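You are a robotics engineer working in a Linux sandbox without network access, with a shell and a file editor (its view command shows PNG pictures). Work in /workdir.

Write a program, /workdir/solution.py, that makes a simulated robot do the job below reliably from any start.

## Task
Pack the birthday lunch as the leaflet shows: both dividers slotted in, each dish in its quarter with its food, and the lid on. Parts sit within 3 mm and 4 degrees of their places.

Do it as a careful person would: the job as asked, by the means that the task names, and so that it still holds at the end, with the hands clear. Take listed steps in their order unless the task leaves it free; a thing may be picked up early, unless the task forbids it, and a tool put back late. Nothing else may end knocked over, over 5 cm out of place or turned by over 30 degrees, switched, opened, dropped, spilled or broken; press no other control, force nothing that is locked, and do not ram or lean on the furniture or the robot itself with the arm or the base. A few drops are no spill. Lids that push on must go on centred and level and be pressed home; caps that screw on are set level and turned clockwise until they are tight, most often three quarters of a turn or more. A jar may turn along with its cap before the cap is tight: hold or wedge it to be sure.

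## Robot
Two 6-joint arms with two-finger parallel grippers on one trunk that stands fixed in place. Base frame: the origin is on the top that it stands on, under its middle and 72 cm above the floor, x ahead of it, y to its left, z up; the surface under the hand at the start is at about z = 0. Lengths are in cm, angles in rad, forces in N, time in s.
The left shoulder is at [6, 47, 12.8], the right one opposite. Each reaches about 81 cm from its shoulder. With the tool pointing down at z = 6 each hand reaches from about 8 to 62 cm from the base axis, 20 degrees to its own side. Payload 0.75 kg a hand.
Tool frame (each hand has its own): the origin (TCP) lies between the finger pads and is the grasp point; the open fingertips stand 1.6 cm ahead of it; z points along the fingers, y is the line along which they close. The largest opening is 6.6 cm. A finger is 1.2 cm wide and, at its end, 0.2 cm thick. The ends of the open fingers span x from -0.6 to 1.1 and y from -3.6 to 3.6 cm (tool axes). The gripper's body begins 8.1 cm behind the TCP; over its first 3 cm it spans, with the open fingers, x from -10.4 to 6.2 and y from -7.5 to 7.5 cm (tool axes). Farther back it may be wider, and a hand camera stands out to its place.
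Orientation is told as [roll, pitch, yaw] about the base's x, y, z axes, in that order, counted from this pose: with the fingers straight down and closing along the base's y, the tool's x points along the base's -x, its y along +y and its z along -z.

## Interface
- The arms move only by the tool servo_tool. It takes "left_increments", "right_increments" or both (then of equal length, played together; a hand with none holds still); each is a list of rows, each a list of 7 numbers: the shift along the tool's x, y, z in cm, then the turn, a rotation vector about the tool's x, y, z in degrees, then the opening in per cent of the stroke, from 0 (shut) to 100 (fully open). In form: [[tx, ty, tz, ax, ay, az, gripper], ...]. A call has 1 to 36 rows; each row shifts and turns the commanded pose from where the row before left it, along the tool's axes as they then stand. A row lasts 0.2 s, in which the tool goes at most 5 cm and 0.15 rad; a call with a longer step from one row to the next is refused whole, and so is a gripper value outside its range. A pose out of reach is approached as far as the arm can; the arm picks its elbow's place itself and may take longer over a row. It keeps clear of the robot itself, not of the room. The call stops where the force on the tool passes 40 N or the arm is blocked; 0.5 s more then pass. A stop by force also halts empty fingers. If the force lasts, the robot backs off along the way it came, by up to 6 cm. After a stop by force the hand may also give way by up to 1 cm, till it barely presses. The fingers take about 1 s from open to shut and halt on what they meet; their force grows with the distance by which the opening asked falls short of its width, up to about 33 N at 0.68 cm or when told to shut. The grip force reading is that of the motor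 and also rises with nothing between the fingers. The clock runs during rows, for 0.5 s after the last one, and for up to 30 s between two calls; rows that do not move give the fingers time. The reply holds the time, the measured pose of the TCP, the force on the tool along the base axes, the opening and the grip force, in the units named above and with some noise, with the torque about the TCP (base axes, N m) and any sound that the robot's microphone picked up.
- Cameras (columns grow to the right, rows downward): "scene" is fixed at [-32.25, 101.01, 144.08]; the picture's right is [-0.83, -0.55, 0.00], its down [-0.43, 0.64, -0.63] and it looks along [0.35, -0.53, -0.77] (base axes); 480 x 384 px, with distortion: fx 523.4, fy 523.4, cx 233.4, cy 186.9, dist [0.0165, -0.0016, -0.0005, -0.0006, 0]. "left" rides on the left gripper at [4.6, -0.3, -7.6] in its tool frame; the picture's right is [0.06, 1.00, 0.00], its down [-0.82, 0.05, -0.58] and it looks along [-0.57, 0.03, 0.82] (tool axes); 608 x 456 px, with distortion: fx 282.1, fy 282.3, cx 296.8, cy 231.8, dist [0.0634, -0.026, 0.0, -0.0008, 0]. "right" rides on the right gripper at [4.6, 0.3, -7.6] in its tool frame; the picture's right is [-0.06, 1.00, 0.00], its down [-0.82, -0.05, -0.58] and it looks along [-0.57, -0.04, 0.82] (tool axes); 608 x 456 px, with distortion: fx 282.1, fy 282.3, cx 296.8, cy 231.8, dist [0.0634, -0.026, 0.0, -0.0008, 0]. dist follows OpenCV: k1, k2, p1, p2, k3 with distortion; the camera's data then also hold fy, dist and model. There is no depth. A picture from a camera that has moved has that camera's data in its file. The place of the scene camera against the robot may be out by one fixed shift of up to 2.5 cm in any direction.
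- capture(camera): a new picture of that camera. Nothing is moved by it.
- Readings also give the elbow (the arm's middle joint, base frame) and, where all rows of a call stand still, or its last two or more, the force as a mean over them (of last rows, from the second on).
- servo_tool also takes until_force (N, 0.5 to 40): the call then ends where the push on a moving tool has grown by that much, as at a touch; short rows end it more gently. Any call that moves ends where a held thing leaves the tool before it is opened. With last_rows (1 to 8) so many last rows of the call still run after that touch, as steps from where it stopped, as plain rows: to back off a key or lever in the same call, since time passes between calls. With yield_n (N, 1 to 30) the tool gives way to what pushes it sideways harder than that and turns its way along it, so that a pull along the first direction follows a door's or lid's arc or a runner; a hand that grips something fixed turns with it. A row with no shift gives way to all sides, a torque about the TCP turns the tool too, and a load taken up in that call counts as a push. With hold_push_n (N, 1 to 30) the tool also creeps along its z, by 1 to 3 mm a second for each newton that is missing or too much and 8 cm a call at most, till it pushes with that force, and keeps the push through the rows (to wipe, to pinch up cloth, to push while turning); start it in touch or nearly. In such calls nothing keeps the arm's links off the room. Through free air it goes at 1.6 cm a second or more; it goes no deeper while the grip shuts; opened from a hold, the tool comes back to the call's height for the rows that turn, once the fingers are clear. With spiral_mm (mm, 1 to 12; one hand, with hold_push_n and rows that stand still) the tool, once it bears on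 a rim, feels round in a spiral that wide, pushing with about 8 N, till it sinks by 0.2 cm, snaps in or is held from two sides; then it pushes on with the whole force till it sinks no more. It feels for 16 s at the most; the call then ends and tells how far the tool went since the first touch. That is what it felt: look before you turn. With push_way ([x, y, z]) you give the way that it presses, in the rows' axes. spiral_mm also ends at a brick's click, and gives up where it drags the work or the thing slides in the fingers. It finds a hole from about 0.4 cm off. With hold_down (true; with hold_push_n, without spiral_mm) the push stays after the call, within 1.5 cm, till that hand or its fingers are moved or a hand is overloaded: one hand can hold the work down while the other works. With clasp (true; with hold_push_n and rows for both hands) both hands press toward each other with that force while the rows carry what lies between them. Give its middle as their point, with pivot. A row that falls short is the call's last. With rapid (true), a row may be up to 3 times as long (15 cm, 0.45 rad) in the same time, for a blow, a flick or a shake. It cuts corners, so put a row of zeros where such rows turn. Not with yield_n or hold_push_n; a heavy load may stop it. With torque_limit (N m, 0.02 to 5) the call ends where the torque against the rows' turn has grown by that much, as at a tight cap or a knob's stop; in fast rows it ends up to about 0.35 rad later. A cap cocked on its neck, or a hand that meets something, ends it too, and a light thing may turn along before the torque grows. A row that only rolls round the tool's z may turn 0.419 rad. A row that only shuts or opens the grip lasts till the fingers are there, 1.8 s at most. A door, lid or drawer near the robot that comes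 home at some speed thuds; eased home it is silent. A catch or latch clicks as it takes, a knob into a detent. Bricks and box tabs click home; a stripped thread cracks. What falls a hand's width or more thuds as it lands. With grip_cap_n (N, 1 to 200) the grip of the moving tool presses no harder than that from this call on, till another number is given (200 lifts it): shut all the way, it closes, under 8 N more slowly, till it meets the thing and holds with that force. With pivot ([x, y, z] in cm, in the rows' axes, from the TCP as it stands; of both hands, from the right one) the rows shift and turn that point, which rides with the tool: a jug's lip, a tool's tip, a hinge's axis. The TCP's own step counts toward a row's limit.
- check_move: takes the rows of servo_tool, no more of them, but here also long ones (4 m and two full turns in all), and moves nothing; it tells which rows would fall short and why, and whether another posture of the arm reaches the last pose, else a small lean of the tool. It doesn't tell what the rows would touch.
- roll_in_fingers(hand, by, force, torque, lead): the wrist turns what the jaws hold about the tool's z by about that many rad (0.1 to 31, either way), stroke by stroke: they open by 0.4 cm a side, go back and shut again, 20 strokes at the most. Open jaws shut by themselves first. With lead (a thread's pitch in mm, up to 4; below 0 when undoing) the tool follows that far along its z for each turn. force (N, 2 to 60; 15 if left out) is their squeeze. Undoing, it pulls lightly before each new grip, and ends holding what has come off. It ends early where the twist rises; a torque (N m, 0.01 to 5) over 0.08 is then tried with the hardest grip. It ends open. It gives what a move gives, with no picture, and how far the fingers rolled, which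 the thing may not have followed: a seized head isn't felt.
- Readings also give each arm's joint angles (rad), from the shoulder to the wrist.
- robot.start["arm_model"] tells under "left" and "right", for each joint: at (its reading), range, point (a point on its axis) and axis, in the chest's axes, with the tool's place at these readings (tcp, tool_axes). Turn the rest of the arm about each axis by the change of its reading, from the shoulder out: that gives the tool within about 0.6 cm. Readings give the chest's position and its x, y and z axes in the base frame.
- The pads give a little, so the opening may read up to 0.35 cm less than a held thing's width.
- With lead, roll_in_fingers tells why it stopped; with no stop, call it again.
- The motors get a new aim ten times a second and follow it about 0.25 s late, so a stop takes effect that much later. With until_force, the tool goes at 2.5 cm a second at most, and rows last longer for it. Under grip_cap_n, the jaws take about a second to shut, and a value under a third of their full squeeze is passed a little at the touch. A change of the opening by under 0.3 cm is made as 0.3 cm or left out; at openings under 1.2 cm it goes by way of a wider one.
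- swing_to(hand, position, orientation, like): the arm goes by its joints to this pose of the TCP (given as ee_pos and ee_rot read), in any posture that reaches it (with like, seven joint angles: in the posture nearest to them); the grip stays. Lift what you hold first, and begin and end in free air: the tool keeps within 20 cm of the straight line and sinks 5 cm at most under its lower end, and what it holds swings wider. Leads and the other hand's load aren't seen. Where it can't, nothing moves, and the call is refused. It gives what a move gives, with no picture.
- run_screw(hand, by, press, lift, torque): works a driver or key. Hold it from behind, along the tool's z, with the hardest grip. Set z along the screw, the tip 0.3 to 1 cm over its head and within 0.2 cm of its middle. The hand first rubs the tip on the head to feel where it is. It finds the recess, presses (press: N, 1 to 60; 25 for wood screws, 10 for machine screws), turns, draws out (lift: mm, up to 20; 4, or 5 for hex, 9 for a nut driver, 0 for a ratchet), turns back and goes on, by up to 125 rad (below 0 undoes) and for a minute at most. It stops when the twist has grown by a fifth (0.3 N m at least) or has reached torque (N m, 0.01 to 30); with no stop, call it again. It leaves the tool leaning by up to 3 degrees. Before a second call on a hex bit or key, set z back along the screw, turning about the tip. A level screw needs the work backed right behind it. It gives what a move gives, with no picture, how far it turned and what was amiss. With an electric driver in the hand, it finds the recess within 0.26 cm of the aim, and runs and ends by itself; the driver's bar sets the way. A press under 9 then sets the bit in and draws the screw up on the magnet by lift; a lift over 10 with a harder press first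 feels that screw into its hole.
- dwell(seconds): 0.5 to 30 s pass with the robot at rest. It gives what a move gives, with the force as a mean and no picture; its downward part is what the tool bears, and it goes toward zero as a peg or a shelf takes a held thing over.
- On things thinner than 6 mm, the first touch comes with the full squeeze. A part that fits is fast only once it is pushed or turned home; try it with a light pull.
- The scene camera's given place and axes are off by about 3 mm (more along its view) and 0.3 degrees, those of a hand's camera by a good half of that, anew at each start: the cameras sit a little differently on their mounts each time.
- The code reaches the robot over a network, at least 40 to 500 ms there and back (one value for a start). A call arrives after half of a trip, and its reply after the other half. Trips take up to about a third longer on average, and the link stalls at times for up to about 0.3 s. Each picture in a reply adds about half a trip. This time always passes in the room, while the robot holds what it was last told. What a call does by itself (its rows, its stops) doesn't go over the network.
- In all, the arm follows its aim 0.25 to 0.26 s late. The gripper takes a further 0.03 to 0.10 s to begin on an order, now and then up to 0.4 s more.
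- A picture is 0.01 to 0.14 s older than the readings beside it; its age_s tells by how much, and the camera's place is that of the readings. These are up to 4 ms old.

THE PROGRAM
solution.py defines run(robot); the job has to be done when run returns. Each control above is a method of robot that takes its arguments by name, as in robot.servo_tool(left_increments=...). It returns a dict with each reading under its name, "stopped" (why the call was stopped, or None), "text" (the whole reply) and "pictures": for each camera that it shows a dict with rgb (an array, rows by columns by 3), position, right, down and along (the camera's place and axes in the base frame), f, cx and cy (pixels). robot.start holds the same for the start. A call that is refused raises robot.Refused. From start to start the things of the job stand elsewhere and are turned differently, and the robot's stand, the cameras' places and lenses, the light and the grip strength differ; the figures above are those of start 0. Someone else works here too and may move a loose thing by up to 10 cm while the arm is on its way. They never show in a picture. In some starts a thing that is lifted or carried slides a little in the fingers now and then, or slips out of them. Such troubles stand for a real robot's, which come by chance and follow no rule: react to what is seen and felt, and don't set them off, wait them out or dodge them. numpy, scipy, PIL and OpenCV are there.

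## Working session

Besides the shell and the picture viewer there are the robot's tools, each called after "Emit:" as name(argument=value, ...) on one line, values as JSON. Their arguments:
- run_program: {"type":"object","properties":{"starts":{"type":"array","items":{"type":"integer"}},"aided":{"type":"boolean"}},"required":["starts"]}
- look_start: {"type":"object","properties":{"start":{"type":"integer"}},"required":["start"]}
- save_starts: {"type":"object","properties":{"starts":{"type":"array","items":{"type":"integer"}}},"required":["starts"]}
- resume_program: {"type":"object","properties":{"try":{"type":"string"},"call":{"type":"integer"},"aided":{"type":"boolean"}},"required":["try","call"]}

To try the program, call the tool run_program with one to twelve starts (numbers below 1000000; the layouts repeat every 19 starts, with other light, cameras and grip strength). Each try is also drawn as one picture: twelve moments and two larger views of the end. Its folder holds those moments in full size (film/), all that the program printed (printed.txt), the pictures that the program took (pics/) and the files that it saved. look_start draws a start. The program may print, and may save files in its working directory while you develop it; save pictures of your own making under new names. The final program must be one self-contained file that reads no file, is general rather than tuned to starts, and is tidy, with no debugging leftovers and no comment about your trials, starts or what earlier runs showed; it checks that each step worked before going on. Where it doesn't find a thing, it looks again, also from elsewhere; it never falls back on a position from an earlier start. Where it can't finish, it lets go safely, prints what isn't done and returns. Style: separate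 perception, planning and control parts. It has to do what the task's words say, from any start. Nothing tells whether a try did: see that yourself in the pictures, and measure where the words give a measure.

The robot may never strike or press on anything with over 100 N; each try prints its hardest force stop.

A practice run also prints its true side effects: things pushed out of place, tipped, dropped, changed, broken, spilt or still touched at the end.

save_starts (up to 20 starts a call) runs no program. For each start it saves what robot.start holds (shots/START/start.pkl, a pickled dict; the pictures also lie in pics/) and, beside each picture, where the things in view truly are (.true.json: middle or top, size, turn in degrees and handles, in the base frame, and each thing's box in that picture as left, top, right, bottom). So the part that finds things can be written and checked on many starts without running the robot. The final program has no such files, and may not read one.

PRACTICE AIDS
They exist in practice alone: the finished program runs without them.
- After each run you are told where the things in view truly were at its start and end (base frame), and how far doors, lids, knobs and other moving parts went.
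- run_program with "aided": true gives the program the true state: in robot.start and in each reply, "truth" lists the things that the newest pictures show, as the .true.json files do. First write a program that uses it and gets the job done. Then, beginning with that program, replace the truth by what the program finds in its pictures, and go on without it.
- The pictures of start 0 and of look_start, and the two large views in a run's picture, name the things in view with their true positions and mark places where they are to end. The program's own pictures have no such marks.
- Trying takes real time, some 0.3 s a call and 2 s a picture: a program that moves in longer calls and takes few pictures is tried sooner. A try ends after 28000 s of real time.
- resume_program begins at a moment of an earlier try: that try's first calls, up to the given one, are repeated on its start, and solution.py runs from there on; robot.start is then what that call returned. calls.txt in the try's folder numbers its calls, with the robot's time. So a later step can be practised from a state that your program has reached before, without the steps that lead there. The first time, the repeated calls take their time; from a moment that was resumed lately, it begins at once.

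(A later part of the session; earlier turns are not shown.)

```bash
cd /workdir && cat src/e_world.py
```

```text
LYING_LEVEL = 0.6
BARE_STRIP = 15.8   # up to this far ahead, the table is the robot's own
FOUND = 0.5
SURE = 0.78
RESTINGS = [turn((np.pi / 2, 0, 0)), turn((0, np.pi / 2, 0)), turn((np.pi, 0, 0))]


def levelled(kind, place):
    """The pose without its tilt, with the thing's middle kept."""
    return pose(apply(place, kind.middle), turn(yaw_of(place) * UP)) @ pose(-kind.middle)


def other_attitudes(kind, upright):
    """Poses of a thing that leans or lies on another face, about where an upright one would be."""
    middle = apply(upright, kind.middle)
    for angle in np.arange(0, 360, 45) * DEG:
        yield pose(middle + 0.3 * UP, turn(24 * DEG * heading(angle)) @ upright[:3, :3]) @ pose(-kind.middle)
    for resting, angle in itertools.product(RESTINGS, np.arange(0, 360, 30) * DEG):
        rise = np.ptp(kind.box @ resting[2]) / 2 - kind.middle[2]
        yield pose(middle + rise * UP, turn(angle * UP) @ upright[:3, :3] @ resting) @ pose(-kind.middle)


class World:
    """Where the case and the things are, as far as the pictures have shown."""

    def __init__(self, calibration):
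        self.calibration, self.things, self.case_known = calibration, leaflet_steps(), False
        self.stands = {}
        self.fixtures = [(Solid((4.5, 4.5), 70, 4.5), pose()), (Solid((6, 6), 6, 6), pose())]
        for arm in calibration.kinematics.values():
            self.fixtures.append((Solid((10.5, 10.5), 22, 10.5), pose(arm.shoulder * (1, 1, 0))))

    # ---- what is known

    @property
    def case(self):
        return self.calibration.case

    def place(self, thing):
        return thing.place if thing.packed is None else self.case @ thing.packed

    def in_case(self, point, margin=0.0):
        return bool(np.all(np.abs(apply(inverse(self.case), point)[:2]) - margin < CASE_INNER))

    def note(self, thing, place, trust):
        thing.place, thing.trust, thing.packed = place, trust, None
        if place is not None:
            thing.last = place
            thing.packed = inverse(self.case) @ place if self.in_case(apply(place, thing.kind.middle)) else None
            if thing.origin is None and thing.kind.seat != "plug":
                self.note_stand(thing)

    def note_stand(self, thing):
        """Takes the table round a thing to be covered by the stand or the board that it came on."""
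        half = (13, 3.5) if thing.kind.seat == "slot" else (7, 7) if thing.kind.is_food else (12, 12)
        self.stands[thing] = Solid(half, 9, half[1]), flat_pose(*thing.place[:2, 3], -1, yaw_of(thing.place))

    def is_bare(self, points):
        """Whether the table itself lies under all these points."""
        outside = points[points[:, 0] > BARE_STRIP]
        return all(np.all(solid.distance(apply(inverse(place), outside)) > 0) for solid, place in self.stands.values())

    def goal(self, thing, share=0.5):
        """A thing's goal in the case's frame. Food goes a share of the way with a dish that is off."""
        if thing.dish is None or thing.dish.packed is None:
            return thing.goal
        return shifted(thing.goal, (thing.dish.packed - thing.dish.goal)[:3, 3] * (share, share, 0))

    def goals(self, thing):
        """The goal in each of the turns that look the same. A dish with food in it keeps its turn."""
        if thing.packed is not None and any(food.dish is thing and food.packed is not None for food in self.things):
            off = wrap(yaw_of(thing.packed), thing.kind.repeat) if thing.kind.repeat else 0.0
            return [thing.goal @ flat_pose(0, 0, 0, yaw_of(thing.packed) - off)]
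        return [self.goal(thing) @ flat_pose(0, 0, 0, yaw) for yaw in thing.kind.like_turns]

    def miss(self, thing):
        """How far a thing is from its goal: sideways, in height, in its turn and in its tilt.
        Food has to be right both in the case and in its dish."""
        if thing.packed is None:
            return np.full(4, np.inf)
        off = inverse(thing.goal) @ thing.packed
        aside = max(length((thing.packed - goal)[:2, 3]) for goal in (thing.goal, self.goal(thing, 1.0)))
        turned = abs(wrap(yaw_of(off), thing.kind.repeat)) if thing.kind.repeat else 0.0
        return np.array([aside, abs(off[2, 3]), turned, tilt_of(off)])

    def clearance(self, points, without=None):
        """How far each point is from all that is known, up to 3 cm."""
        solids = self.fixtures + [(solid, self.case) for solid in CASE.solids if self.case_known]
        solids += [(solid, self.place(thing)) for thing in self.things for solid in thing.kind.solids
                   if thing is not without and thing.place is not None]
        flat = points.reshape(-1, 3)
        gaps, low, high = np.full(len(flat), 3.0), flat.min(0) - 3, flat.max(0) + 3
        for solid, place in solids:
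            box = apply(place, solid.box)
            if np.all(box.max(0) > low) and np.all(box.min(0) < high):
                near = np.flatnonzero(flat[:, 2] < box[:, 2].max() + 3)
                gaps[near] = np.minimum(gaps[near], solid.distance(apply(inverse(place), flat[near])))
        return gaps.reshape(points.shape[:-1])

    def screen(self, thing):
        """A test for which points the other things hide from an eye."""
        def blocked(points, eye):
            rays = points[:, None] + unit(eye - points)[:, None] * np.arange(0.5, 7, 0.33)[:, None]
            return self.clearance(rays, thing).min(1) < 0.04
        return blocked

    # ---- the case

    def case_guesses(self, view):
        """Places of the case that a picture suggests, turned as the leaflet's reader sees it."""
        for _, guess in spot(CASE, view, 0.0, 2):
            sighting = fit(CASE, [view], guess, (2, 2, 0.6, 0.05, 0.05, 0.2), (20, 12, 7, 4, 3))
            yaw = wrap(yaw_of(sighting.place) + np.pi / 2, np.pi) - np.pi / 2
            yield Sighting(flat_pose(*sighting.place[:2, 3], 0, yaw), sighting.score, sighting.seen)

    def find_case(self, views):
        """Takes the likeliest place of the case from some pictures. The leaflet leans behind it."""
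        best = max((guess for view in views for guess in self.case_guesses(view)), key=lambda s: s.score * s.seen)
        self.calibration.loosen_case(3.0, 0.15, best.place)
        if not self.case_known:
            foot = pose((best.place[0, 3] + 18, best.place[1, 3] + 1, 0), turn((0, 28 * DEG, 0)))
            self.fixtures.append((Solid((10, 24), 32), foot @ pose((10, 0, 0))))
        self.case_known = True

    def register(self, view):
        """Ties the hand that took a picture to the case's rim in it. Tells whether that worked."""
        return self.calibration.register(view, (guess.place for guess in self.case_guesses(view)))

    # ---- the things

    def taken(self, thing, place):
        """The other thing that is known to be at this place, if there is one."""
        middle = apply(place, thing.kind.middle)
        for other in self.things:
            if other is not thing and other.place is not None and other.kind.is_food == thing.kind.is_food:
                same = other.kind is thing.kind or other.packed is None
                if same and other.kind.solids[0].filled.distance(apply(inverse(self.place(other)), middle)) < 0.6:
                    return other
        return None

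    def take_in(self, view, without=None):
        """Notes the loose things that a picture shows, and doubts those that it should show."""
        spread, reaches = (1, 1, 0.3, 0.03, 0.03, 0.3), (7, 4, 3, 2)
        loose = [thing for thing in self.things if thing.packed is None and thing is not without]
        for thing in loose:
            if thing.place is not None and view.sees(view.project(apply(thing.place, thing.kind.middle[None])))[0]:
                sighting = fit(thing.kind, [view], thing.place, spread, (12, *reaches), self.screen(thing))
                if sighting.seen > 0.7 and sighting.score > FOUND:
                    self.note(thing, sighting.place, sighting.score)
                elif sighting.seen > 0.7:
                    thing.trust *= 0.7
        for kind in dict.fromkeys(thing.kind for thing in loose):
            for likeness, guess in spot(kind, view, LYING_LEVEL):
                if likeness > 0.25 and not self.in_case(guess[:3, 3], 1.5):
                    sighting = fit(kind, [view], guess, spread, reaches)
                    weakest = min((thing for thing in loose if thing.kind is kind), key=lambda t: t.trust)
                    self.offer(weakest, sighting.place, sighting.score * min(1, sighting.seen / 0.8))

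    def offer(self, thing, place, trust):
        """Notes a thing at a place, unless it or another thing there is known better."""
        other = self.taken(thing, place)
        if self.in_case(place[:3, 3], 1.5):
            return
        if trust > max(FOUND, thing.trust + 0.05) and (other is None or other.kind is not thing.kind):
            if other is None or trust > other.trust + 0.05:
                self.claim(thing, place, trust)

    def claim(self, thing, place, trust):
        other = self.taken(thing, place)
        if other is not None and other.packed is None:
            self.note(other, None, 0.0)
        self.note(thing, place, trust)

    def locate(self, thing, views):
        """The best sighting of a thing in some pictures, however it lies."""
        kind, expected, blocked = thing.kind, self.place(thing), self.screen(thing)

        def merit(sighting):
            middle = apply(sighting.place, kind.middle)
            other = self.taken(thing, sighting.place)
            if other is not None and other.packed is not None or any(length(middle - p) < 2 for p in thing.not_at):
                return 0.0
            if self.in_case(middle, 1.5) and (kind.seat == "slot" or not thing.carries):
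                return 0.0
            moved = expected is None or length(middle - apply(expected, kind.middle)) > 2
            doubts = 0.04 * moved + 0.03 * tilt_of(sighting.place) + (0.35 * other.trust if other else 0)
            return sighting.score * min(1, sighting.seen / 0.5) - doubts

        def close_fit(seed):
            return fit(self.looks(kind, seed), views, seed, (1, 1, 0.5, 0.15, 0.15, 0.3), (14, 9, 6, 4, 3, 2, 2), blocked)

        spots = [place for likeness, place in spot(kind, views[0], LYING_LEVEL) if likeness > 0.12]
        known = (thing.last, thing.origin) if expected is None else (expected,)
        seeds = spots + [place for place in known if place is not None]
        best = max(map(close_fit, seeds), key=merit, default=Sighting(pose(), 0.0, 0.0))
        if merit(best) < SURE:
            rough = [fit(kind, views[:1], seed, (1, 1, 0.3, 0.15, 0.15, 0.3), (10, 6, 4, 3))
                     for place in spots[:2] for seed in other_attitudes(kind, place)]
            best = max([best] + [close_fit(s.place) for s in sorted(rough, key=merit)[-4:]], key=merit)
        if merit(best) < FOUND - 0.05:
            return None
        if tilt_of(best.place) < 16 * DEG:
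            best = self.at_rest(thing, views, best)
        if kind.marks is not None:
            best.place = facing_by_marks(kind, views, best.place)
        return best

    def levels_under(self, thing, place):
        """The levels on which a thing that is seen at a place may stand, each with the doubt about it."""
        if self.in_case(place[:3, 3]):
            floors = [other.goal[2, 3] for other in self.things if thing.kind.is_food and other.dish
                      and other.dish.packed is not None and self.lies_over(place, other.dish)]
            return [(max(floors, default=CASE_FLOOR), 0.0)]
        likeliest = 0 if self.is_bare(place[None, :3, 3]) else BOARD_HEIGHT
        habit = 0.05 if thing.kind.is_food else 0.22
        return [(level, 0.2 * abs(level - place[2, 3]) + habit * abs(level - likeliest)) for level in (0, BOARD_HEIGHT)]

    def lies_over(self, place, dish):
        x, y, _ = apply(inverse(self.place(dish)), place[:3, 3])
        return dish.kind.solids[0].filled.distance(np.array([x, y, 1.0])) < 0

    def at_rest(self, thing, views, sighting):
        """A sighting made upright and set on one of the known levels, if the pictures allow that."""
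        upright = levelled(thing.kind, sighting.place)
        ray = views[0].eye - apply(upright, thing.kind.middle)

        def on_level(level, doubt):
            seed = shifted(upright, ray * (level - upright[2, 3]) / ray[2])
            return fit(self.looks(thing.kind, seed), views, seed, (0.5, 0.5, doubt, 0.003, 0.003, 0.1),
                       (10, 6, 3, 2, 2), self.screen(thing))

        resting = max(((on_level(level, 0.02), doubt) for level, doubt in self.levels_under(thing, upright)),
                      key=lambda option: option[0].score - option[1])[0]
        if resting.score > 0.8 * sighting.score and abs(resting.place[2, 3] - upright[2, 3]) < 1.2:
            return resting
        return on_level(upright[2, 3], 0.3) if tilt_of(sighting.place) < 6 * DEG else sighting

    def locate_seated(self, thing, views):
        """The sighting of a divider that stands in the case or of the lid that lies on it."""
        place = self.place(thing)
        spread, along = (1, 1, 0.8, 0.06, 0.06, 0.06), 0.0
        if thing.kind.seat == "slot":   # the case's walls centre it along its length
            spread, along = (0.02, 0.8, 0.8, 0.003, 0.06, 0.06), apply(inverse(place), self.case[:3, 3])[0]
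        seeds = [place @ pose((along, aside, 0)) for aside in (0, 0.9, -0.9)]
        best = max((fit(self.looks(thing.kind, place), views, seed, spread, (9, 6, 4, 3, 2, 2), frame=place)
                    for seed in seeds), key=lambda sighting: sighting.score)
        return best if best.score > FOUND - 0.1 else None

    def looks(self, kind, place):
        return kind.in_case if kind.in_case and self.in_case(place[:3, 3]) else kind

    def confirm(self, thing, view, doubt):
        """Finds a thing anew near its place, just before it is taken. A divider's ends are out of sight then."""
        place = self.place(thing)
        spread = (0.01 if thing.kind.seat == "slot" else doubt, doubt, 0.03, 0.005, 0.005, doubt / 8)
        sighting = fit(self.looks(thing.kind, place), [view], place, spread, (14, 8, 5, 3, 2, 2), self.screen(thing),
                       levelled(thing.kind, place) @ pose(thing.kind.middle))
        if sighting.score < 0.5 * thing.trust:
            raise Trouble(f"the {thing.name} is no longer where it was")
        self.note(thing, sighting.place, thing.trust)
        return sighting


def seen_in_hand(kind, view, held):
    """A held thing's pose in the tool frame, from a picture and the pose that it is thought to
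    have, and whether it has slid from there. A divider shows edge on, and the lid merges with the
    case: of these the picture tells no more than whether they have slid."""
    def attempt(seed, spread):
        return fit(kind, [view], view.tool @ seed, spread, (18, 10, 6, 4, 3, 2, 2), frame=view.tool @ pose(PAD))

    along = 0.03 if kind.seat == "slot" else 0.16
    aside, roll, spin = (0.06, 0.1, 0.03) if kind.hangs_by_wall else (0.04, 0.004, 0.012)
    firm = attempt(held, (along, aside, 0.05, roll, 0.006, spin))
    slid = max((attempt(pose(PAD + drop * UP, turn((0, swing * DEG, 0))) @ pose(-PAD) @ held,
                        (2 * along, aside, 0.4, roll, 0.05, spin))
                for drop in (0.3, 1.0, 1.7) for swing in (0, 6, -6)), key=lambda sighting: sighting.score)
    gone = length(apply(slid.place, kind.box) - apply(firm.place, kind.box)).max()
    plainly = slid.score > max(firm.score + 0.25, FOUND) or slid.score > max(firm.score + 0.04, 0.85)
    if plainly and gone > (0.1 if kind.seat == "plain" else 0.5):
        return inverse(view.tool) @ slid.place, True
    return (inverse(view.tool) @ firm.place if kind.seat == "plain" and firm.score > 0.4 else held), False
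```

```bash
cd /workdir && cat src/f_kin.py src/f_plan.py
```

```text
# =====================================================================================
# Planning
# =====================================================================================

class Kinematics:
    """The six joints of one arm, as the robot describes them."""

    def __init__(self, model, chest):
        self.used = [i for i, axis in enumerate(model["axis"]) if any(axis)]
        self.at = np.array(model["at"])[self.used]
        self.limits = np.array(model["range"])[self.used]
        self.axes = unit(np.array(model["axis"])[self.used])
        self.points = np.array(model["point"])[self.used] + chest
        axes = Rotation.from_matrix(np.array(model["tool_axes"]).T).as_matrix()
        self.tool = pose(np.array(model["tcp"]) + chest, axes)
        self.shoulder = self.points[1]
        self.wrist_back = length(self.tool[:3, 3] - self.points[4])
        self.upper_arm = length(self.points[2] - self.points[1])
        self.forearm = length(self.points[4] - self.points[2])

    def chain(self, q):
        """The tool's pose, and the joints' axes and points."""
        link, axes, points = np.eye(4), np.zeros((6, 3)), np.zeros((6, 3))
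        for j in range(6):
            axes[j], points[j] = link[:3, :3] @ self.axes[j], apply(link, self.points[j])
            spin = turn(self.axes[j] * (q[j] - self.at[j]))
            link = link @ pose(self.points[j] - spin @ self.points[j], spin)
        return link @ self.tool, axes, points

    def forward(self, q):
        return self.chain(q)[0]

    def jacobian(self, q):
        tool, axes, points = self.chain(q)
        return np.vstack([np.cross(axes, tool[:3, 3] - points).T, axes.T])

    def weight_torques(self, q):
        """Rough torques (N m) of the arm's own weight about its joints."""
        tool, axes, points = self.chain(q)
        masses = np.array([0, 0.8, 0.32, 0.41, 0, 0.8])
        middles = (points + np.vstack([points[1:], tool[:3, 3]])) / 2
        levers = [masses[j:] @ (middles[j:] - points[j]) for j in range(6)]
        return (np.cross(levers, -0.0981 * UP) * axes).sum(1)

    def solve(self, target, q, forward):
        """Joint angles near q that bring the tool to the target."""
        q = np.array(q, float)
        for _ in range(30):
            error = step_between(forward(q), target)
            if length(error[:3]) < 2e-3 and length(error[3:]) < 5e-5:
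                return q
            change = np.linalg.lstsq(self.jacobian(q), error, rcond=1e-5)[0]
            q += change * min(1, 0.4 / np.abs(change).max())
        raise Trouble("a pose is out of reach")

    def line(self, q, target, speed, forward):
        """Joint angles along a straight line to the target, speed cm apart. The hand turns about
        the vertical, the way round that its wrist allows."""
        start = forward(q)
        short_way = wrap(np.arctan2(target[1, 1], target[0, 1]) - np.arctan2(start[1, 1], start[0, 1]))
        step = step_between(start, pose(target[:3, 3], turn(-short_way * UP) @ target[:3, :3]))
        for spin in (short_way, short_way - np.copysign(2 * np.pi, short_way)):
            count = int(max(length(step[:3]) / speed, (length(step[3:]) + abs(spin)) / 0.135)) + 1
            joints = [q]
            for share in np.arange(1, count + 1) / count:
                between = nudged(nudged(start, step * share), np.r_[0, 0, 0, 0, 0, spin * share])
                joints.append(self.solve(between, joints[-1], forward))
            if self.can_follow(np.array(joints)):
                return np.array(joints[1:])
        raise Trouble("a move would take a joint past its limit")

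    def lift(self, q, target, speed, forward):
        """Joint angles that raise the tool to a target, or else as high by the shoulder alone."""
        with suppress(Trouble):
            return self.line(q, target, speed, forward)
        rise = target[2, 3] - forward(q)[2, 3]
        return q + np.outer(np.linspace(0, rise, int(rise / speed) + 2)[1:], np.eye(6)[1] / self.jacobian(q)[2, 1])

    def bow(self, q, target, speed, forward, up, out):
        """Joint angles that lead evenly to the target's usual posture, but for a bow up and out."""
        change = wrap(self.solve(target, self.at, forward)) - q
        count = int(np.max((np.abs(change) + 3 * up) * (60, 50, 50, 30, 30, 30)) / speed) + 2
        share = np.linspace(0, 1, count + 1)
        joints = q + np.outer(share, change) + np.outer(np.sin(np.pi * share), (-out, -up, 0, 0, up / 2, 0))
        if not self.can_follow(joints):
            raise Trouble("a move would take a joint past its limit")
        return joints[1:]

    def can_follow(self, joints):
        within = (joints[1:] > self.limits[:, 0] + 0.02) & (joints[1:] < self.limits[:, 1] - 0.02)
        spare = [self.upper_arm + self.forearm - length(self.chain(q)[2][4] - self.shoulder) for q in joints]
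        return np.all(within) and np.abs(np.diff(joints, axis=0)).max() < 0.4 and min(spare) > min(0.8, spare[0] - 0.01)

    def refine(self, q, tool):
        """Read joint angles, made finer by the tool's read pose."""
        weights = np.array([100, 100, 100, 2000, 2000, 2000])
        jacobian = self.jacobian(q) * weights[:, None]
        error = step_between(self.forward(q), tool) * weights
        return q + np.linalg.solve(jacobian.T @ jacobian + 100 ** 2 * np.eye(6), jacobian.T @ error)

    def strain(self, tools):
        """How awkward each of some poses is for the arm; infinite for those it cannot take."""
        wrist = tools[:, :3, 3] - self.wrist_back * tools[:, :3, 2] - self.shoulder
        stretch, radius = length(wrist), length(wrist[:, :2])
        at_wrist = (self.forearm ** 2 + stretch ** 2 - self.upper_arm ** 2) / (2 * self.forearm * stretch)
        slope = np.arctan2(wrist[:, 2], radius) - np.arccos(np.clip(at_wrist, -1, 1))
        forearm = np.c_[unit(wrist[:, :2]) * np.cos(slope)[:, None], np.sin(slope)]
        bend = angle_between(forearm, tools[:, :3, 2])
        hinge = unit(np.cross(forearm, tools[:, :3, 2]))
        twist, roll = angle_between(hinge, unit(np.cross(UP, forearm))), angle_between(hinge, tools[:, :3, 1])
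        spare = self.upper_arm + self.forearm - stretch
        margins = np.array([(spare - 1.3) / 4.5, (radius - 13.5) / 5, (1.9 - twist) / 0.6, (bend - 0.3) / 0.3,
                            (self.limits[4, 1] - 0.12 - bend) / 0.3, (self.limits[5, 1] - 0.2 - roll) / 0.4])
        return np.where(margins.min(0) > 0, 2.5 * (np.maximum(1 - margins, 0) ** 2).sum(0), np.inf)


CRUISE = CASE_HEIGHT + 1.7
FULL_OPENING = 6.6
SIDES = {"left": 1, "right": -1}

# Points on the outside of one finger (with the jaws shut) and of the hand's body.
FINGER_POINTS = np.array([(x, y, FINGERTIP - h) for h in np.r_[0:4:0.3, 4.4:8:0.8] for x, y in (
    (-0.2 - 0.353 * h, 0.09 * h), (-0.2 - 0.353 * h, min(0.15 + 0.39 * h, 2.8)), (0.33, min(0.25 + 0.4 * h, 2.8)),
    (0.85 + 0.21 * h, min(0.32 + 0.4 * h, 2.8)), (0.85 + 0.21 * h, 0.09 * h))])
BODY_POINTS = np.array([(x, y, z) for z in (-8.1, -12.0) for xs, ys in (
    (np.linspace(-10.4, 6.2, 8), (-3, 3)), ((-3, 3), (-7.5, -5, 5, 7.5))) for x in xs for y in ys])

# Directions in the tool frame along which a camera sees past the fingers.
ONE_SIGHT = np.array([[-0.25, 0, 1]])
STEREO_SIGHTS = np.array([[-0.14, -0.2, 1], [-0.36, 0.2, 1]])

# Points of the table to search over on the left, and spots where a thing may be put down on its way.
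LOOKOUTS = ((14, 14), (29, 12), (34, 36), (42, 14), (22, 34), (22, 58), (40, 56), (8, 26))
RELAY_SPOTS = [(x, side * y) for x, y in ((11.5, 0), (11.5, 5), (11.5, 10), (11.5, 18), (9, 9), (18, 0), (25, 0), (32, 0),
                                         (37, 0), (18, 7), (25, 7), (35, 6), (9, 13)) for side in (1, -1) if y or side > 0]
RELAY_COST = 5.0

# Where the hands meet to pass a thing on, and attitudes to choose from for that.
MEETING = np.array([24.0, 0.0, 20.0])
ATTITUDES = Rotation.random(1500, random_state=0).as_matrix()
PASSING_GAP = 1.3


def hand_points(tools, openings):
    """Points on the fingers and the body, for each of some poses and openings."""
    finger = FINGER_POINTS + np.multiply.outer(np.broadcast_to(openings, len(tools)), (0, 0.5, 0))[:, None]
    points = np.hstack([finger, finger * (1, -1, 1), np.tile(BODY_POINTS, (len(tools), 1, 1))])
    return points @ tools[:, :3, :3].transpose(0, 2, 1) + tools[:, None, :3, 3]


def hands_crowding(first, second):
    """The cost of two hands, given by their points, being so near each other."""
    margins = np.where(np.arange(len(first)) < 2 * len(FINGER_POINTS), 0.25, 2.0)
    gap = (cdist(first, second) - margins - margins[:, None]).min()
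    return 16 * max(0.7 - gap, 0) ** 2 if gap > 0 else np.inf


@cache
def holds_of(kind):
    """The ways to hold a kind of thing: the tool's poses in its frame, their widths and costs."""
    pitches = np.r_[0, 6, -6, 12, -12, 18, -18, 25, -25, 35, -35, 45, -45, 55, -55] * DEG
    ways = []
    for grip, flip, pitch in itertools.product(kind.grips, (np.pi / 2, -np.pi / 2), pitches):
        axes = turn(grip.lean * np.cross(UP, heading(grip.closing))) @ hand_axes(grip.closing + flip, pitch)
        ways.append((pose(grip.point, axes) @ pose(-PAD), grip.width, grip.cost))
    return [np.array(column) for column in zip(*ways)]


@dataclass
class Leg:
    """One carry of a thing."""
    hand: str
    hold: np.ndarray   # the tool's pose in the thing's frame
    width: float
    end: np.ndarray    # where the thing is set down: in the case's frame if that is its goal
    to_goal: bool
    cost: float
    then: "Leg" = None   # the other hand's leg, if that takes the thing over in the air


class Planner:
    """Chooses hands, holds, viewpoints and ways through the air."""

    def __init__(self, world):
        self.world, self.kinematics = world, world.calibration.kinematics

    # ---- ways

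    @staticmethod
    def parking(hand):
        return pose((27, 44 * SIDES[hand], 16), hand_axes(0))

    @staticmethod
    def aloft(tool, load=()):
        """The pose, raised till the hand and the points of its load pass over everything."""
        lowest = apply(tool, np.vstack([FINGER_POINTS, BODY_POINTS, *load]))[:, 2].min()
        return raised(tool, max(CRUISE - lowest, 0))

    def crossing(self, hand, q, target, load=()):
        """Joint angles that take the tool to the target through free air: in a straight line,
        else joint by joint, in a bow that leads up or away from the trunk."""
        arm, forward = self.kinematics[hand], partial(self.world.calibration.tool, hand)
        speed = 3.0 if len(load) else 4.5
        ways = [partial(arm.line, q, target, speed, forward)]
        ways += [partial(arm.bow, q, target, speed, forward, up, out) for out in (0, 0.4) for up in (0.1, 0.25, 0.45)]
        for way in ways:
            with suppress(Trouble):
                joints = way()
                points = np.array([apply(forward(row), np.vstack([FINGER_POINTS[:5], BODY_POINTS, *load]))
                                   for row in (q, *joints)])
                gaps = np.minimum(self.world.clearance(points), points[..., 2] - CRUISE + 1.5).min(1)
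                if gaps.min() > min(0.5, gaps[0] - 0.2, gaps[-1] - 0.2):
                    return joints
        raise Trouble("there is no free way to a pose")

    # ---- viewpoints

    def viewpoints(self, hand, camera, point, distance, sights, yaw, along=None):
        """Tool poses from which the camera sees a point along each of the sights, with a yaw near the
        given one. A long thing's heading may be given: it is to lie across the picture."""
        yaws, pitches = (grid.ravel() for grid in np.meshgrid(np.arange(0, 360, 15) * DEG, np.arange(-30, 65, 7) * DEG))
        axes = np.array([hand_axes(*angles) for angles in zip(yaws, pitches)])
        steepness = -(axes @ unit(sights.mean(0)))[:, 2]
        cost = 14 * (1 - steepness) + 0.5 * (1 - np.cos(yaws - yaw))
        if along is not None:
            cost += 4 * np.cos(yaws - along) ** 2
        options = []
        for sight in unit(sights):
            tools = np.tile(np.eye(4), (len(axes), 1, 1))
            tools[:, :3, :3], tools[:, :3, 3] = axes, point - axes @ (distance * sight + camera)
            points = hand_points(tools, FULL_OPENING)
            tools[:, 2, 3] += np.maximum(CRUISE - points[..., 2].min(1), 0)
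            gaps = self.world.clearance(hand_points(tools, FULL_OPENING)).min(1)
            cost += np.where(gaps > 0.8, 0.4 * self.kinematics[hand].strain(tools) + 0.5 * np.maximum(1.7 - gaps, 0), np.inf)
            options.append(tools)
        return [tools[cost.argmin()] for tools in options], cost.min()

    def rim_standpoint(self, view, tool, least_rise):
        """A pose near the given one from which the camera sees sides of the case's rim of both
        directions, past what hides parts of the given view."""
        shifts = np.array(list(itertools.product(range(-8, 9, 2), range(-8, 9, 2), (least_rise, least_rise + 3))))
        tools, rim = np.array([shifted(tool, shift) for shift in shifts]), apply(self.world.case, RIM_POINTS)
        seen = view.sees(view.lens(np.array([apply(inverse(tool @ view.mount), rim) for tool in tools])),
                         cv2.dilate(view.hidden, np.ones((25, 25))))
        fewest = np.minimum(*(seen[:, RIM_AXES == axis].sum(1) for axis in (0, 1)))
        cost = 0.7 * length(shifts) - np.minimum(fewest, 28) + self.kinematics[view.hand].strain(tools)
        cost[self.world.clearance(hand_points(tools, view.width)).min(1) < 1] = np.inf
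        return tools[cost.argmin()] if np.isfinite(cost.min()) else tool

    # ---- holds

    def room(self, thing, place, tools, openings):
        """The least gap between the hand and all else, for some poses of the tool at a thing."""
        points = hand_points(tools, openings)
        floor = min(BOARD_HEIGHT, apply(place, thing.kind.box)[:, 2].max() - 0.6)
        gaps = np.minimum(self.world.clearance(points, thing), points[..., 2] - floor + 0.1)
        body = apply(inverse(place), points[:, -len(BODY_POINTS):])
        return np.min([gaps.min(1)] + [solid.distance(body).min(1) for solid in thing.kind.solids], 0)

    def opening(self, thing, place, leg):
        """The opening that keeps the fingers as far from the thing as from its neighbours."""
        gaps = np.arange(0.2, 0.85, 0.05)
        openings = np.minimum(leg.width + 2 * gaps, FULL_OPENING)
        room = self.room(thing, place, np.tile(place @ leg.hold, (len(gaps), 1, 1)), openings)
        return openings[np.argmax((room >= np.minimum(gaps, room[0] - 0.01)) * gaps)]

    def efforts(self, hand, thing, place, usable):
        """For each usable hold, how awkward it is to take a thing or let it go at a place."""
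        holds, widths, _ = holds_of(thing.kind)
        tools = place @ holds
        high = tools.copy()
        high[:, 2, 3] += max(CRUISE - place[2, 3], 0)
        lean = angle_between(tools[:, :3, 2], -UP)
        cost = np.maximum(self.kinematics[hand].strain(tools), self.kinematics[hand].strain(high))
        cost = np.where(usable & (lean < 62 * DEG), cost + (lean / (24 * DEG)) ** 2, np.inf)
        chosen = np.flatnonzero(np.isfinite(cost))
        if len(chosen):
            room = self.room(thing, place, tools[chosen], widths[chosen] + 0.4)
            cost[chosen] += np.where(room > -0.25, 16 * np.maximum(0.45 - room, 0) ** 2, np.inf)
        return cost

    def next_leg(self, thing, active, shake=0.0):
        """The next carry on a thing's cheapest way to its goal: straight there, or to a spot
        where it can be taken anew. Shake varies the choice after a failure."""
        holds, widths, costs = holds_of(thing.kind)
        costs = costs + shake * np.random.default_rng(thing.tries).random(len(costs))
        every, place, goals = np.ones(len(holds), bool), self.world.place(thing), self.world.goals(thing)
        takes = {hand: self.efforts(hand, thing, place, every) + costs + 0.3 * (hand != active) for hand in SIDES}
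        puts = {hand: np.array([self.efforts(hand, thing, self.world.case @ goal, every) for goal in goals])
                for hand in SIDES}
        legs = []
        for hand in SIDES:
            total = takes[hand] + puts[hand]
            goal, k = np.unravel_index(total.argmin(), total.shape)
            legs.append(Leg(hand, holds[k], widths[k], goals[goal], True, total.min()))
        if min(leg.cost for leg in legs) > RELAY_COST:
            for relay in self.relays(thing):
                there = {hand: self.efforts(hand, thing, relay, every) for hand in SIDES}
                rest = min((there[hand] + costs + puts[hand].min(0)).min() for hand in SIDES)
                for hand in SIDES:
                    k = (takes[hand] + there[hand]).argmin()
                    cost = takes[hand][k] + there[hand][k] + rest + RELAY_COST
                    legs.append(Leg(hand, holds[k], widths[k], relay, False, cost))
        if not any(np.isfinite(leg.cost) for leg in legs):
            legs += [self.passing(thing.kind, giver, taker, takes[giver]) for giver, taker in itertools.permutations(SIDES)]
        best = min(legs, key=lambda leg: leg.cost)
        if not np.isfinite(best.cost):
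            raise Trouble(f"no hand can take the {thing.name} as it lies")
        return best

    def passing(self, kind, giver, taker, takes):
        """A leg that ends in the air, where the other hand takes a thing over from its upper side."""
        holds, widths, costs = holds_of(kind)
        lean = angle_between(holds[:, :3, 2], -UP)
        firsts, seconds = np.argsort(takes)[:20], np.flatnonzero(lean < 28 * DEG)
        places = np.array([pose(MEETING - attitude @ kind.middle, attitude) for attitude in ATTITUDES])
        gives = self.reaching_across(giver, places[:, None] @ holds[firsts]) + takes[firsts]
        gets = self.reaching_across(taker, places[:, None] @ holds[seconds]) + (costs + (lean / (24 * DEG)) ** 2)[seconds]
        hands = [hand_points(holds[chosen], widths[chosen] + PASSING_GAP) for chosen in (firsts, seconds)]
        crowding = np.array([[hands_crowding(first, second) for second in hands[1]] for first in hands[0]])
        total = gives[:, :, None] + gets[:, None] + crowding
        place, first, second = np.unravel_index(total.argmin(), total.shape)
        then = Leg(taker, holds[seconds[second]], widths[seconds[second]], None, False, 0.0)
        return Leg(giver, holds[firsts[first]], widths[firsts[first]], places[place], False, total.min(), then)

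    def reaching_across(self, hand, tools):
        """How awkward some poses are for a hand that has to point toward the other one's side."""
        across = -SIDES[hand] * tools[..., 1, 2]
        cost = self.kinematics[hand].strain(tools.reshape(-1, 4, 4)).reshape(across.shape)
        return np.where((across > 0.3) & (tools[..., 2, 2] < 0.1), cost + 4 * (1 - across), np.inf)

    def refuge(self, thing, leg):
        """A leg that ends a carry early: on the bare table, or where the thing lay before."""
        same = np.abs(holds_of(thing.kind)[0] - leg.hold).max((1, 2)) < 1e-6
        spots = [(relay @ flat_pose(0, 0, 0, yaw), 1) for relay in self.relays(thing) for yaw in thing.kind.like_turns[:5]]
        spots.append((thing.origin, 50 * (tilt_of(thing.origin) > 6 * DEG or thing.kind.seat == "slot")))
        spots.append((thing.last, 60))
        costs = [self.efforts(leg.hand, thing, spot, same).min() + extra for spot, extra in spots]
        order = np.argsort(costs + 3 * np.random.default_rng(thing.tries).random(len(costs)) * (not leg.to_goal))
        end = spots[order[0]][0] if np.isfinite(min(costs)) else thing.origin
        return replace(leg, end=end, to_goal=False, then=None)

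    def relays(self, thing):
        """Upright poses that touch nothing, at the first few spots of bare table that have room."""
        outline = np.vstack([np.linspace(a, b, 12) for a, b in itertools.combinations(thing.kind.box, 2)])

        def has_room(relay):
            points = apply(relay, outline)
            return self.world.is_bare(points) and self.world.clearance(points, thing).min() > 1

        yaws = np.arange(0, thing.kind.repeat or 0.1, 30 * DEG)
        by_spot = ([*filter(has_room, (flat_pose(x, y, 0, yaw) for yaw in yaws))] for x, y in RELAY_SPOTS)
        return itertools.chain(*itertools.islice(filter(len, by_spot), 8))
```

```bash
cd /workdir && cat src/g_arm.py
```

```text
# =====================================================================================
# Control
# =====================================================================================

def read_pose(reading, hand):
    axes = Rotation.from_euler("xyz", reading[f"{hand}_ee_rot"]).as_matrix() @ FINGERS_DOWN
    return pose(reading[f"{hand}_ee_pos"], axes)


def picture_pose(picture):
    axes = np.c_[picture["right"], picture["down"], picture["along"]]
    return pose(picture["position"], Rotation.from_matrix(axes).as_matrix())


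class Arm:
    """Moves one hand to true poses, making up for the joints' friction, and takes its pictures."""

    # By how much a joint's aim has to lead it, going down and going up, at a usual load.
    LEADS = np.array([[-1.8, -30, -12.5, -2.6, -4, -2.4], [1.8, -5, -1.5, 2.6, 4, 2.4]]) * 1e-3
    # Steps smaller than these are not worth trying: the joints stick and slip by more.
    SMALLEST = np.array([0.5, 1, 1, 4, 1.5, 3]) * 1e-3
    NIMBLE = np.array([True, False, False, False, True, True])

    def __init__(self, robot, hand, calibration):
        self.robot, self.hand, self.calibration = robot, hand, calibration
        self.kinematics = calibration.kinematics[hand]
        self.q = self.kinematics.at
        self.take(robot.start)
        self.aim, self.lead = self.kinematics.forward(self.q), np.zeros(6)
        self.leads, self.in_step = self.LEADS.copy(), False
        self.opening = 100.0
        self.given_mount = self.mount = inverse(read_pose(robot.start, hand)) @ picture_pose(robot.start["pictures"][hand])
        self.last_view_q = self.q

    # ---- readings

    def take(self, reading):
        self.reading = reading
        angles = np.array(reading[f"{self.hand}_joint angles"])[self.kinematics.used]
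        self.q = self.kinematics.refine(angles, read_pose(reading, self.hand))

    @property
    def tool(self):
        return self.true_pose(self.q)

    def true_pose(self, q):
        return self.calibration.tool(self.hand, q)

    @property
    def camera(self):
        """The camera's place in the tool frame."""
        return self.mount[:3, 3]

    @property
    def width(self):
        return self.reading[f"{self.hand}_grip_width"]

    def holds(self, width):
        """Whether the shut fingers have met something of this width."""
        return abs(self.width - width + 0.1) <= min(0.45, 0.25 + 0.1 * width) and self.width >= 0.4 * width

    def look(self):
        """Takes a picture. Its pose tells how far the arm has sunk since the last reading; sideways
        the reading is kept, since moves are steered by that and the two differ in their bias."""
        picture = self.robot.capture(camera=self.hand)["pictures"][self.hand]
        tool = picture_pose(picture) @ inverse(self.given_mount)
        tool[:2, 3] = read_pose(self.reading, self.hand)[:2, 3]
        self.q = self.kinematics.refine(self.q, tool)
        self.calibration.arm_moved(self.hand, np.abs(self.q - self.last_view_q).max())
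        self.last_view_q = self.q
        return View(picture, self.hand, self.q, self.tool, self.mount, self.width)

    # ---- moves

    def load(self, q):
        """How the friction at q compares with that at a usual load."""
        usual = np.array([0, 6.5, 3.0, 0, 0, 0])
        return np.where(usual > 0, (1 + np.abs(self.kinematics.weight_torques(q))) / (1 + usual), 1)

    def lead_for(self, q, way):
        """The lead of each joint that is to go one way (+1 or -1); those at 0 keep theirs."""
        return np.where(way == 0, self.lead, np.where(way > 0, self.leads[1], self.leads[0]) * self.load(q))

    def resting_lead(self):
        """The leads at which shoulder and elbow stop creeping, and the other joints stay as they are."""
        kept = self.kinematics.refine(self.q + self.lead, self.aim) - self.q
        return np.where(self.NIMBLE, kept, self.leads.mean(0) * self.load(self.q))

    def send(self, aims, then_open=None, **options):
        """Plays commanded poses, and then perhaps a new opening. Returns why the robot stopped, or None."""
        rows, starts = [], []
        for aim in aims:
            step = inverse(self.aim) @ aim
            shift, spin = step[:3, 3], turn_vector(step[:3, :3])
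            count = int(max(length(shift) / 4.9, length(spin) / 0.145)) + 1
            for k in range(count):
                starts.append(self.aim @ pose(shift * k / count, turn(spin * k / count)))
                rows.append([*(turn(-spin * k / count) @ shift / count), *(spin / count / DEG), self.opening])
            self.aim = aim
        if then_open is not None:
            self.opening = then_open
            rows, starts = rows + [[0] * 6 + [then_open]] * 2, starts + [self.aim] * 2
        for first in range(0, len(rows), 36):
            chunk = [[float(value) for value in row] for row in rows[first:first + 36]]
            try:
                self.take(self.robot.servo_tool(**{f"{self.hand}_increments": chunk}, **options))
            except self.robot.Refused as refusal:
                self.aim = starts[first]
                raise Trouble(f"a move was refused: {refusal}") from refusal
            stopped = self.reading["stopped"]
            if stopped:
                self.aim, self.in_step = self.aim_after_stop(stopped, starts[first:], chunk), False
                self.lead = self.kinematics.refine(self.q, self.aim) - self.q
                return stopped
        return None

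    def aim_after_stop(self, reason, starts, rows):
        measured = read_pose(self.reading, self.hand)
        if "row's line" not in reason:
            return measured
        index = int(reason.split("row ")[1].split()[0].rstrip(":")) - 1
        shift, spin = np.array(rows[index][:3]), np.array(rows[index][3:6]) * DEG
        share = apply(inverse(starts[index]), measured[:3, 3]) @ shift / max(shift @ shift, 1e-9)
        return starts[index] @ pose(shift * share, turn(spin * np.clip(share, 0, 1)))

    def synchronise(self):
        """Makes the commanded pose known exactly. The hand has to be in free air."""
        angles = Rotation.from_matrix(self.aim[:3, :3] @ FINGERS_DOWN).as_euler("xyz")
        with suppress(self.robot.Refused):
            self.take(self.robot.swing_to(hand=self.hand, position=self.aim[:3, 3].tolist(),
                                          orientation=angles.tolist()))
            self.in_step = True

    def follow(self, joints, rest=0, **options):
        """Goes through joint angles, one row each. Tells whether a touch that was felt for ended it."""
        aims, anchor, way = [], self.q.copy(), np.zeros(6)
        for q in joints:
            moving = np.abs(q - anchor) > np.maximum(self.SMALLEST, 2e-3)
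            way[moving], anchor[moving] = np.sign(q - anchor)[moving], q[moving]
            self.lead = self.lead_for(q, way)
            aims.append(self.kinematics.forward(q + self.lead))
        before = self.q
        stopped = self.send(aims + aims[-1:] * rest, **options)
        if stopped and "until_force" in options and "row's line" in stopped:
            return True
        if stopped:
            raise Trouble(f"the {self.hand} arm stopped: {stopped}")
        if np.abs(joints[-1] - self.q).max() > 0.15:
            self.aim, self.lead, self.in_step = read_pose(self.reading, self.hand), np.zeros(6), False
            raise Trouble(f"the {self.hand} arm did not follow its path")
        if "until_force" not in options:
            self.learn(joints[-1], way * (np.abs(joints[-1] - before) > 0.01), 0.4)
        return False

    def learn(self, wanted, way, gain):
        short = np.clip(wanted - self.q, -0.012, 0.012) / self.load(self.q)
        for row, sign in enumerate((-1, 1)):
            self.leads[row] += np.where(way == sign, gain * short, 0)
        self.leads = np.clip(self.leads, self.LEADS - 0.02, self.LEADS + 0.02)

    def move(self, target, speed=3.0, rest=0, **options):
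        return self.follow(self.kinematics.line(self.q, target, speed, self.true_pose), rest, **options)

    def trace(self, targets):
        """Goes through some poses that lie close together."""
        joints = [self.q]
        for target in targets:
            joints.append(self.kinematics.solve(target, joints[-1], self.true_pose))
        self.follow(np.array(joints[1:]))

    def settle(self, target, aside=0.06, height=0.12, spin=0.8 * DEG, tilt=1.2 * DEG, tries=10):
        """Corrects the pose in small steps till the pads are within some tolerances of the target.
        Once height and tilt are good, shoulder and elbow rest, since they stick the most."""
        for _ in range(tries):
            error = step_between(self.tool @ pose(PAD), target @ pose(PAD))
            rough = abs(error[2]) > height or length(error[3:5]) > tilt
            if not rough and length(error[:2]) < aside and abs(error[5]) < spin:
                return True
            jacobian = self.kinematics.jacobian(self.q)
            jacobian[:3] += np.cross(jacobian[3:].T, self.tool[:3, :3] @ PAD).T
            used = np.ones(6, bool) if rough else self.NIMBLE
            weights = np.array([1, 1, 1, 15, 15, 15] if rough else [1, 1, 0.3, 2, 2, 15])
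            change = np.zeros(6)
            change[used] = np.linalg.lstsq(jacobian[:, used] * weights[:, None], error * weights, rcond=1e-4)[0]
            change *= np.abs(change) > self.SMALLEST
            wanted, way = self.q + change, np.sign(change)
            self.lead = np.where(way == 0, self.resting_lead(), self.lead_for(wanted, way))
            stopped = self.send([self.kinematics.forward(wanted + self.lead)] * 2)
            if stopped:
                raise Trouble(f"the {self.hand} arm stopped: {stopped}")
            self.learn(wanted, way, 0.3)
        return False

    def grip(self, width, force=None):
        """Lets the arm rest and sets the opening; a force caps the squeeze from now on."""
        self.lead = self.resting_lead()
        self.send([self.kinematics.forward(self.q + self.lead)], np.clip(100 * width / FULL_OPENING, 0, 100),
                  **({"grip_cap_n": force} if force else {}))

    def open(self):
        """Opens the fingers fully in the course of the next move."""
        self.opening = 100.0
```

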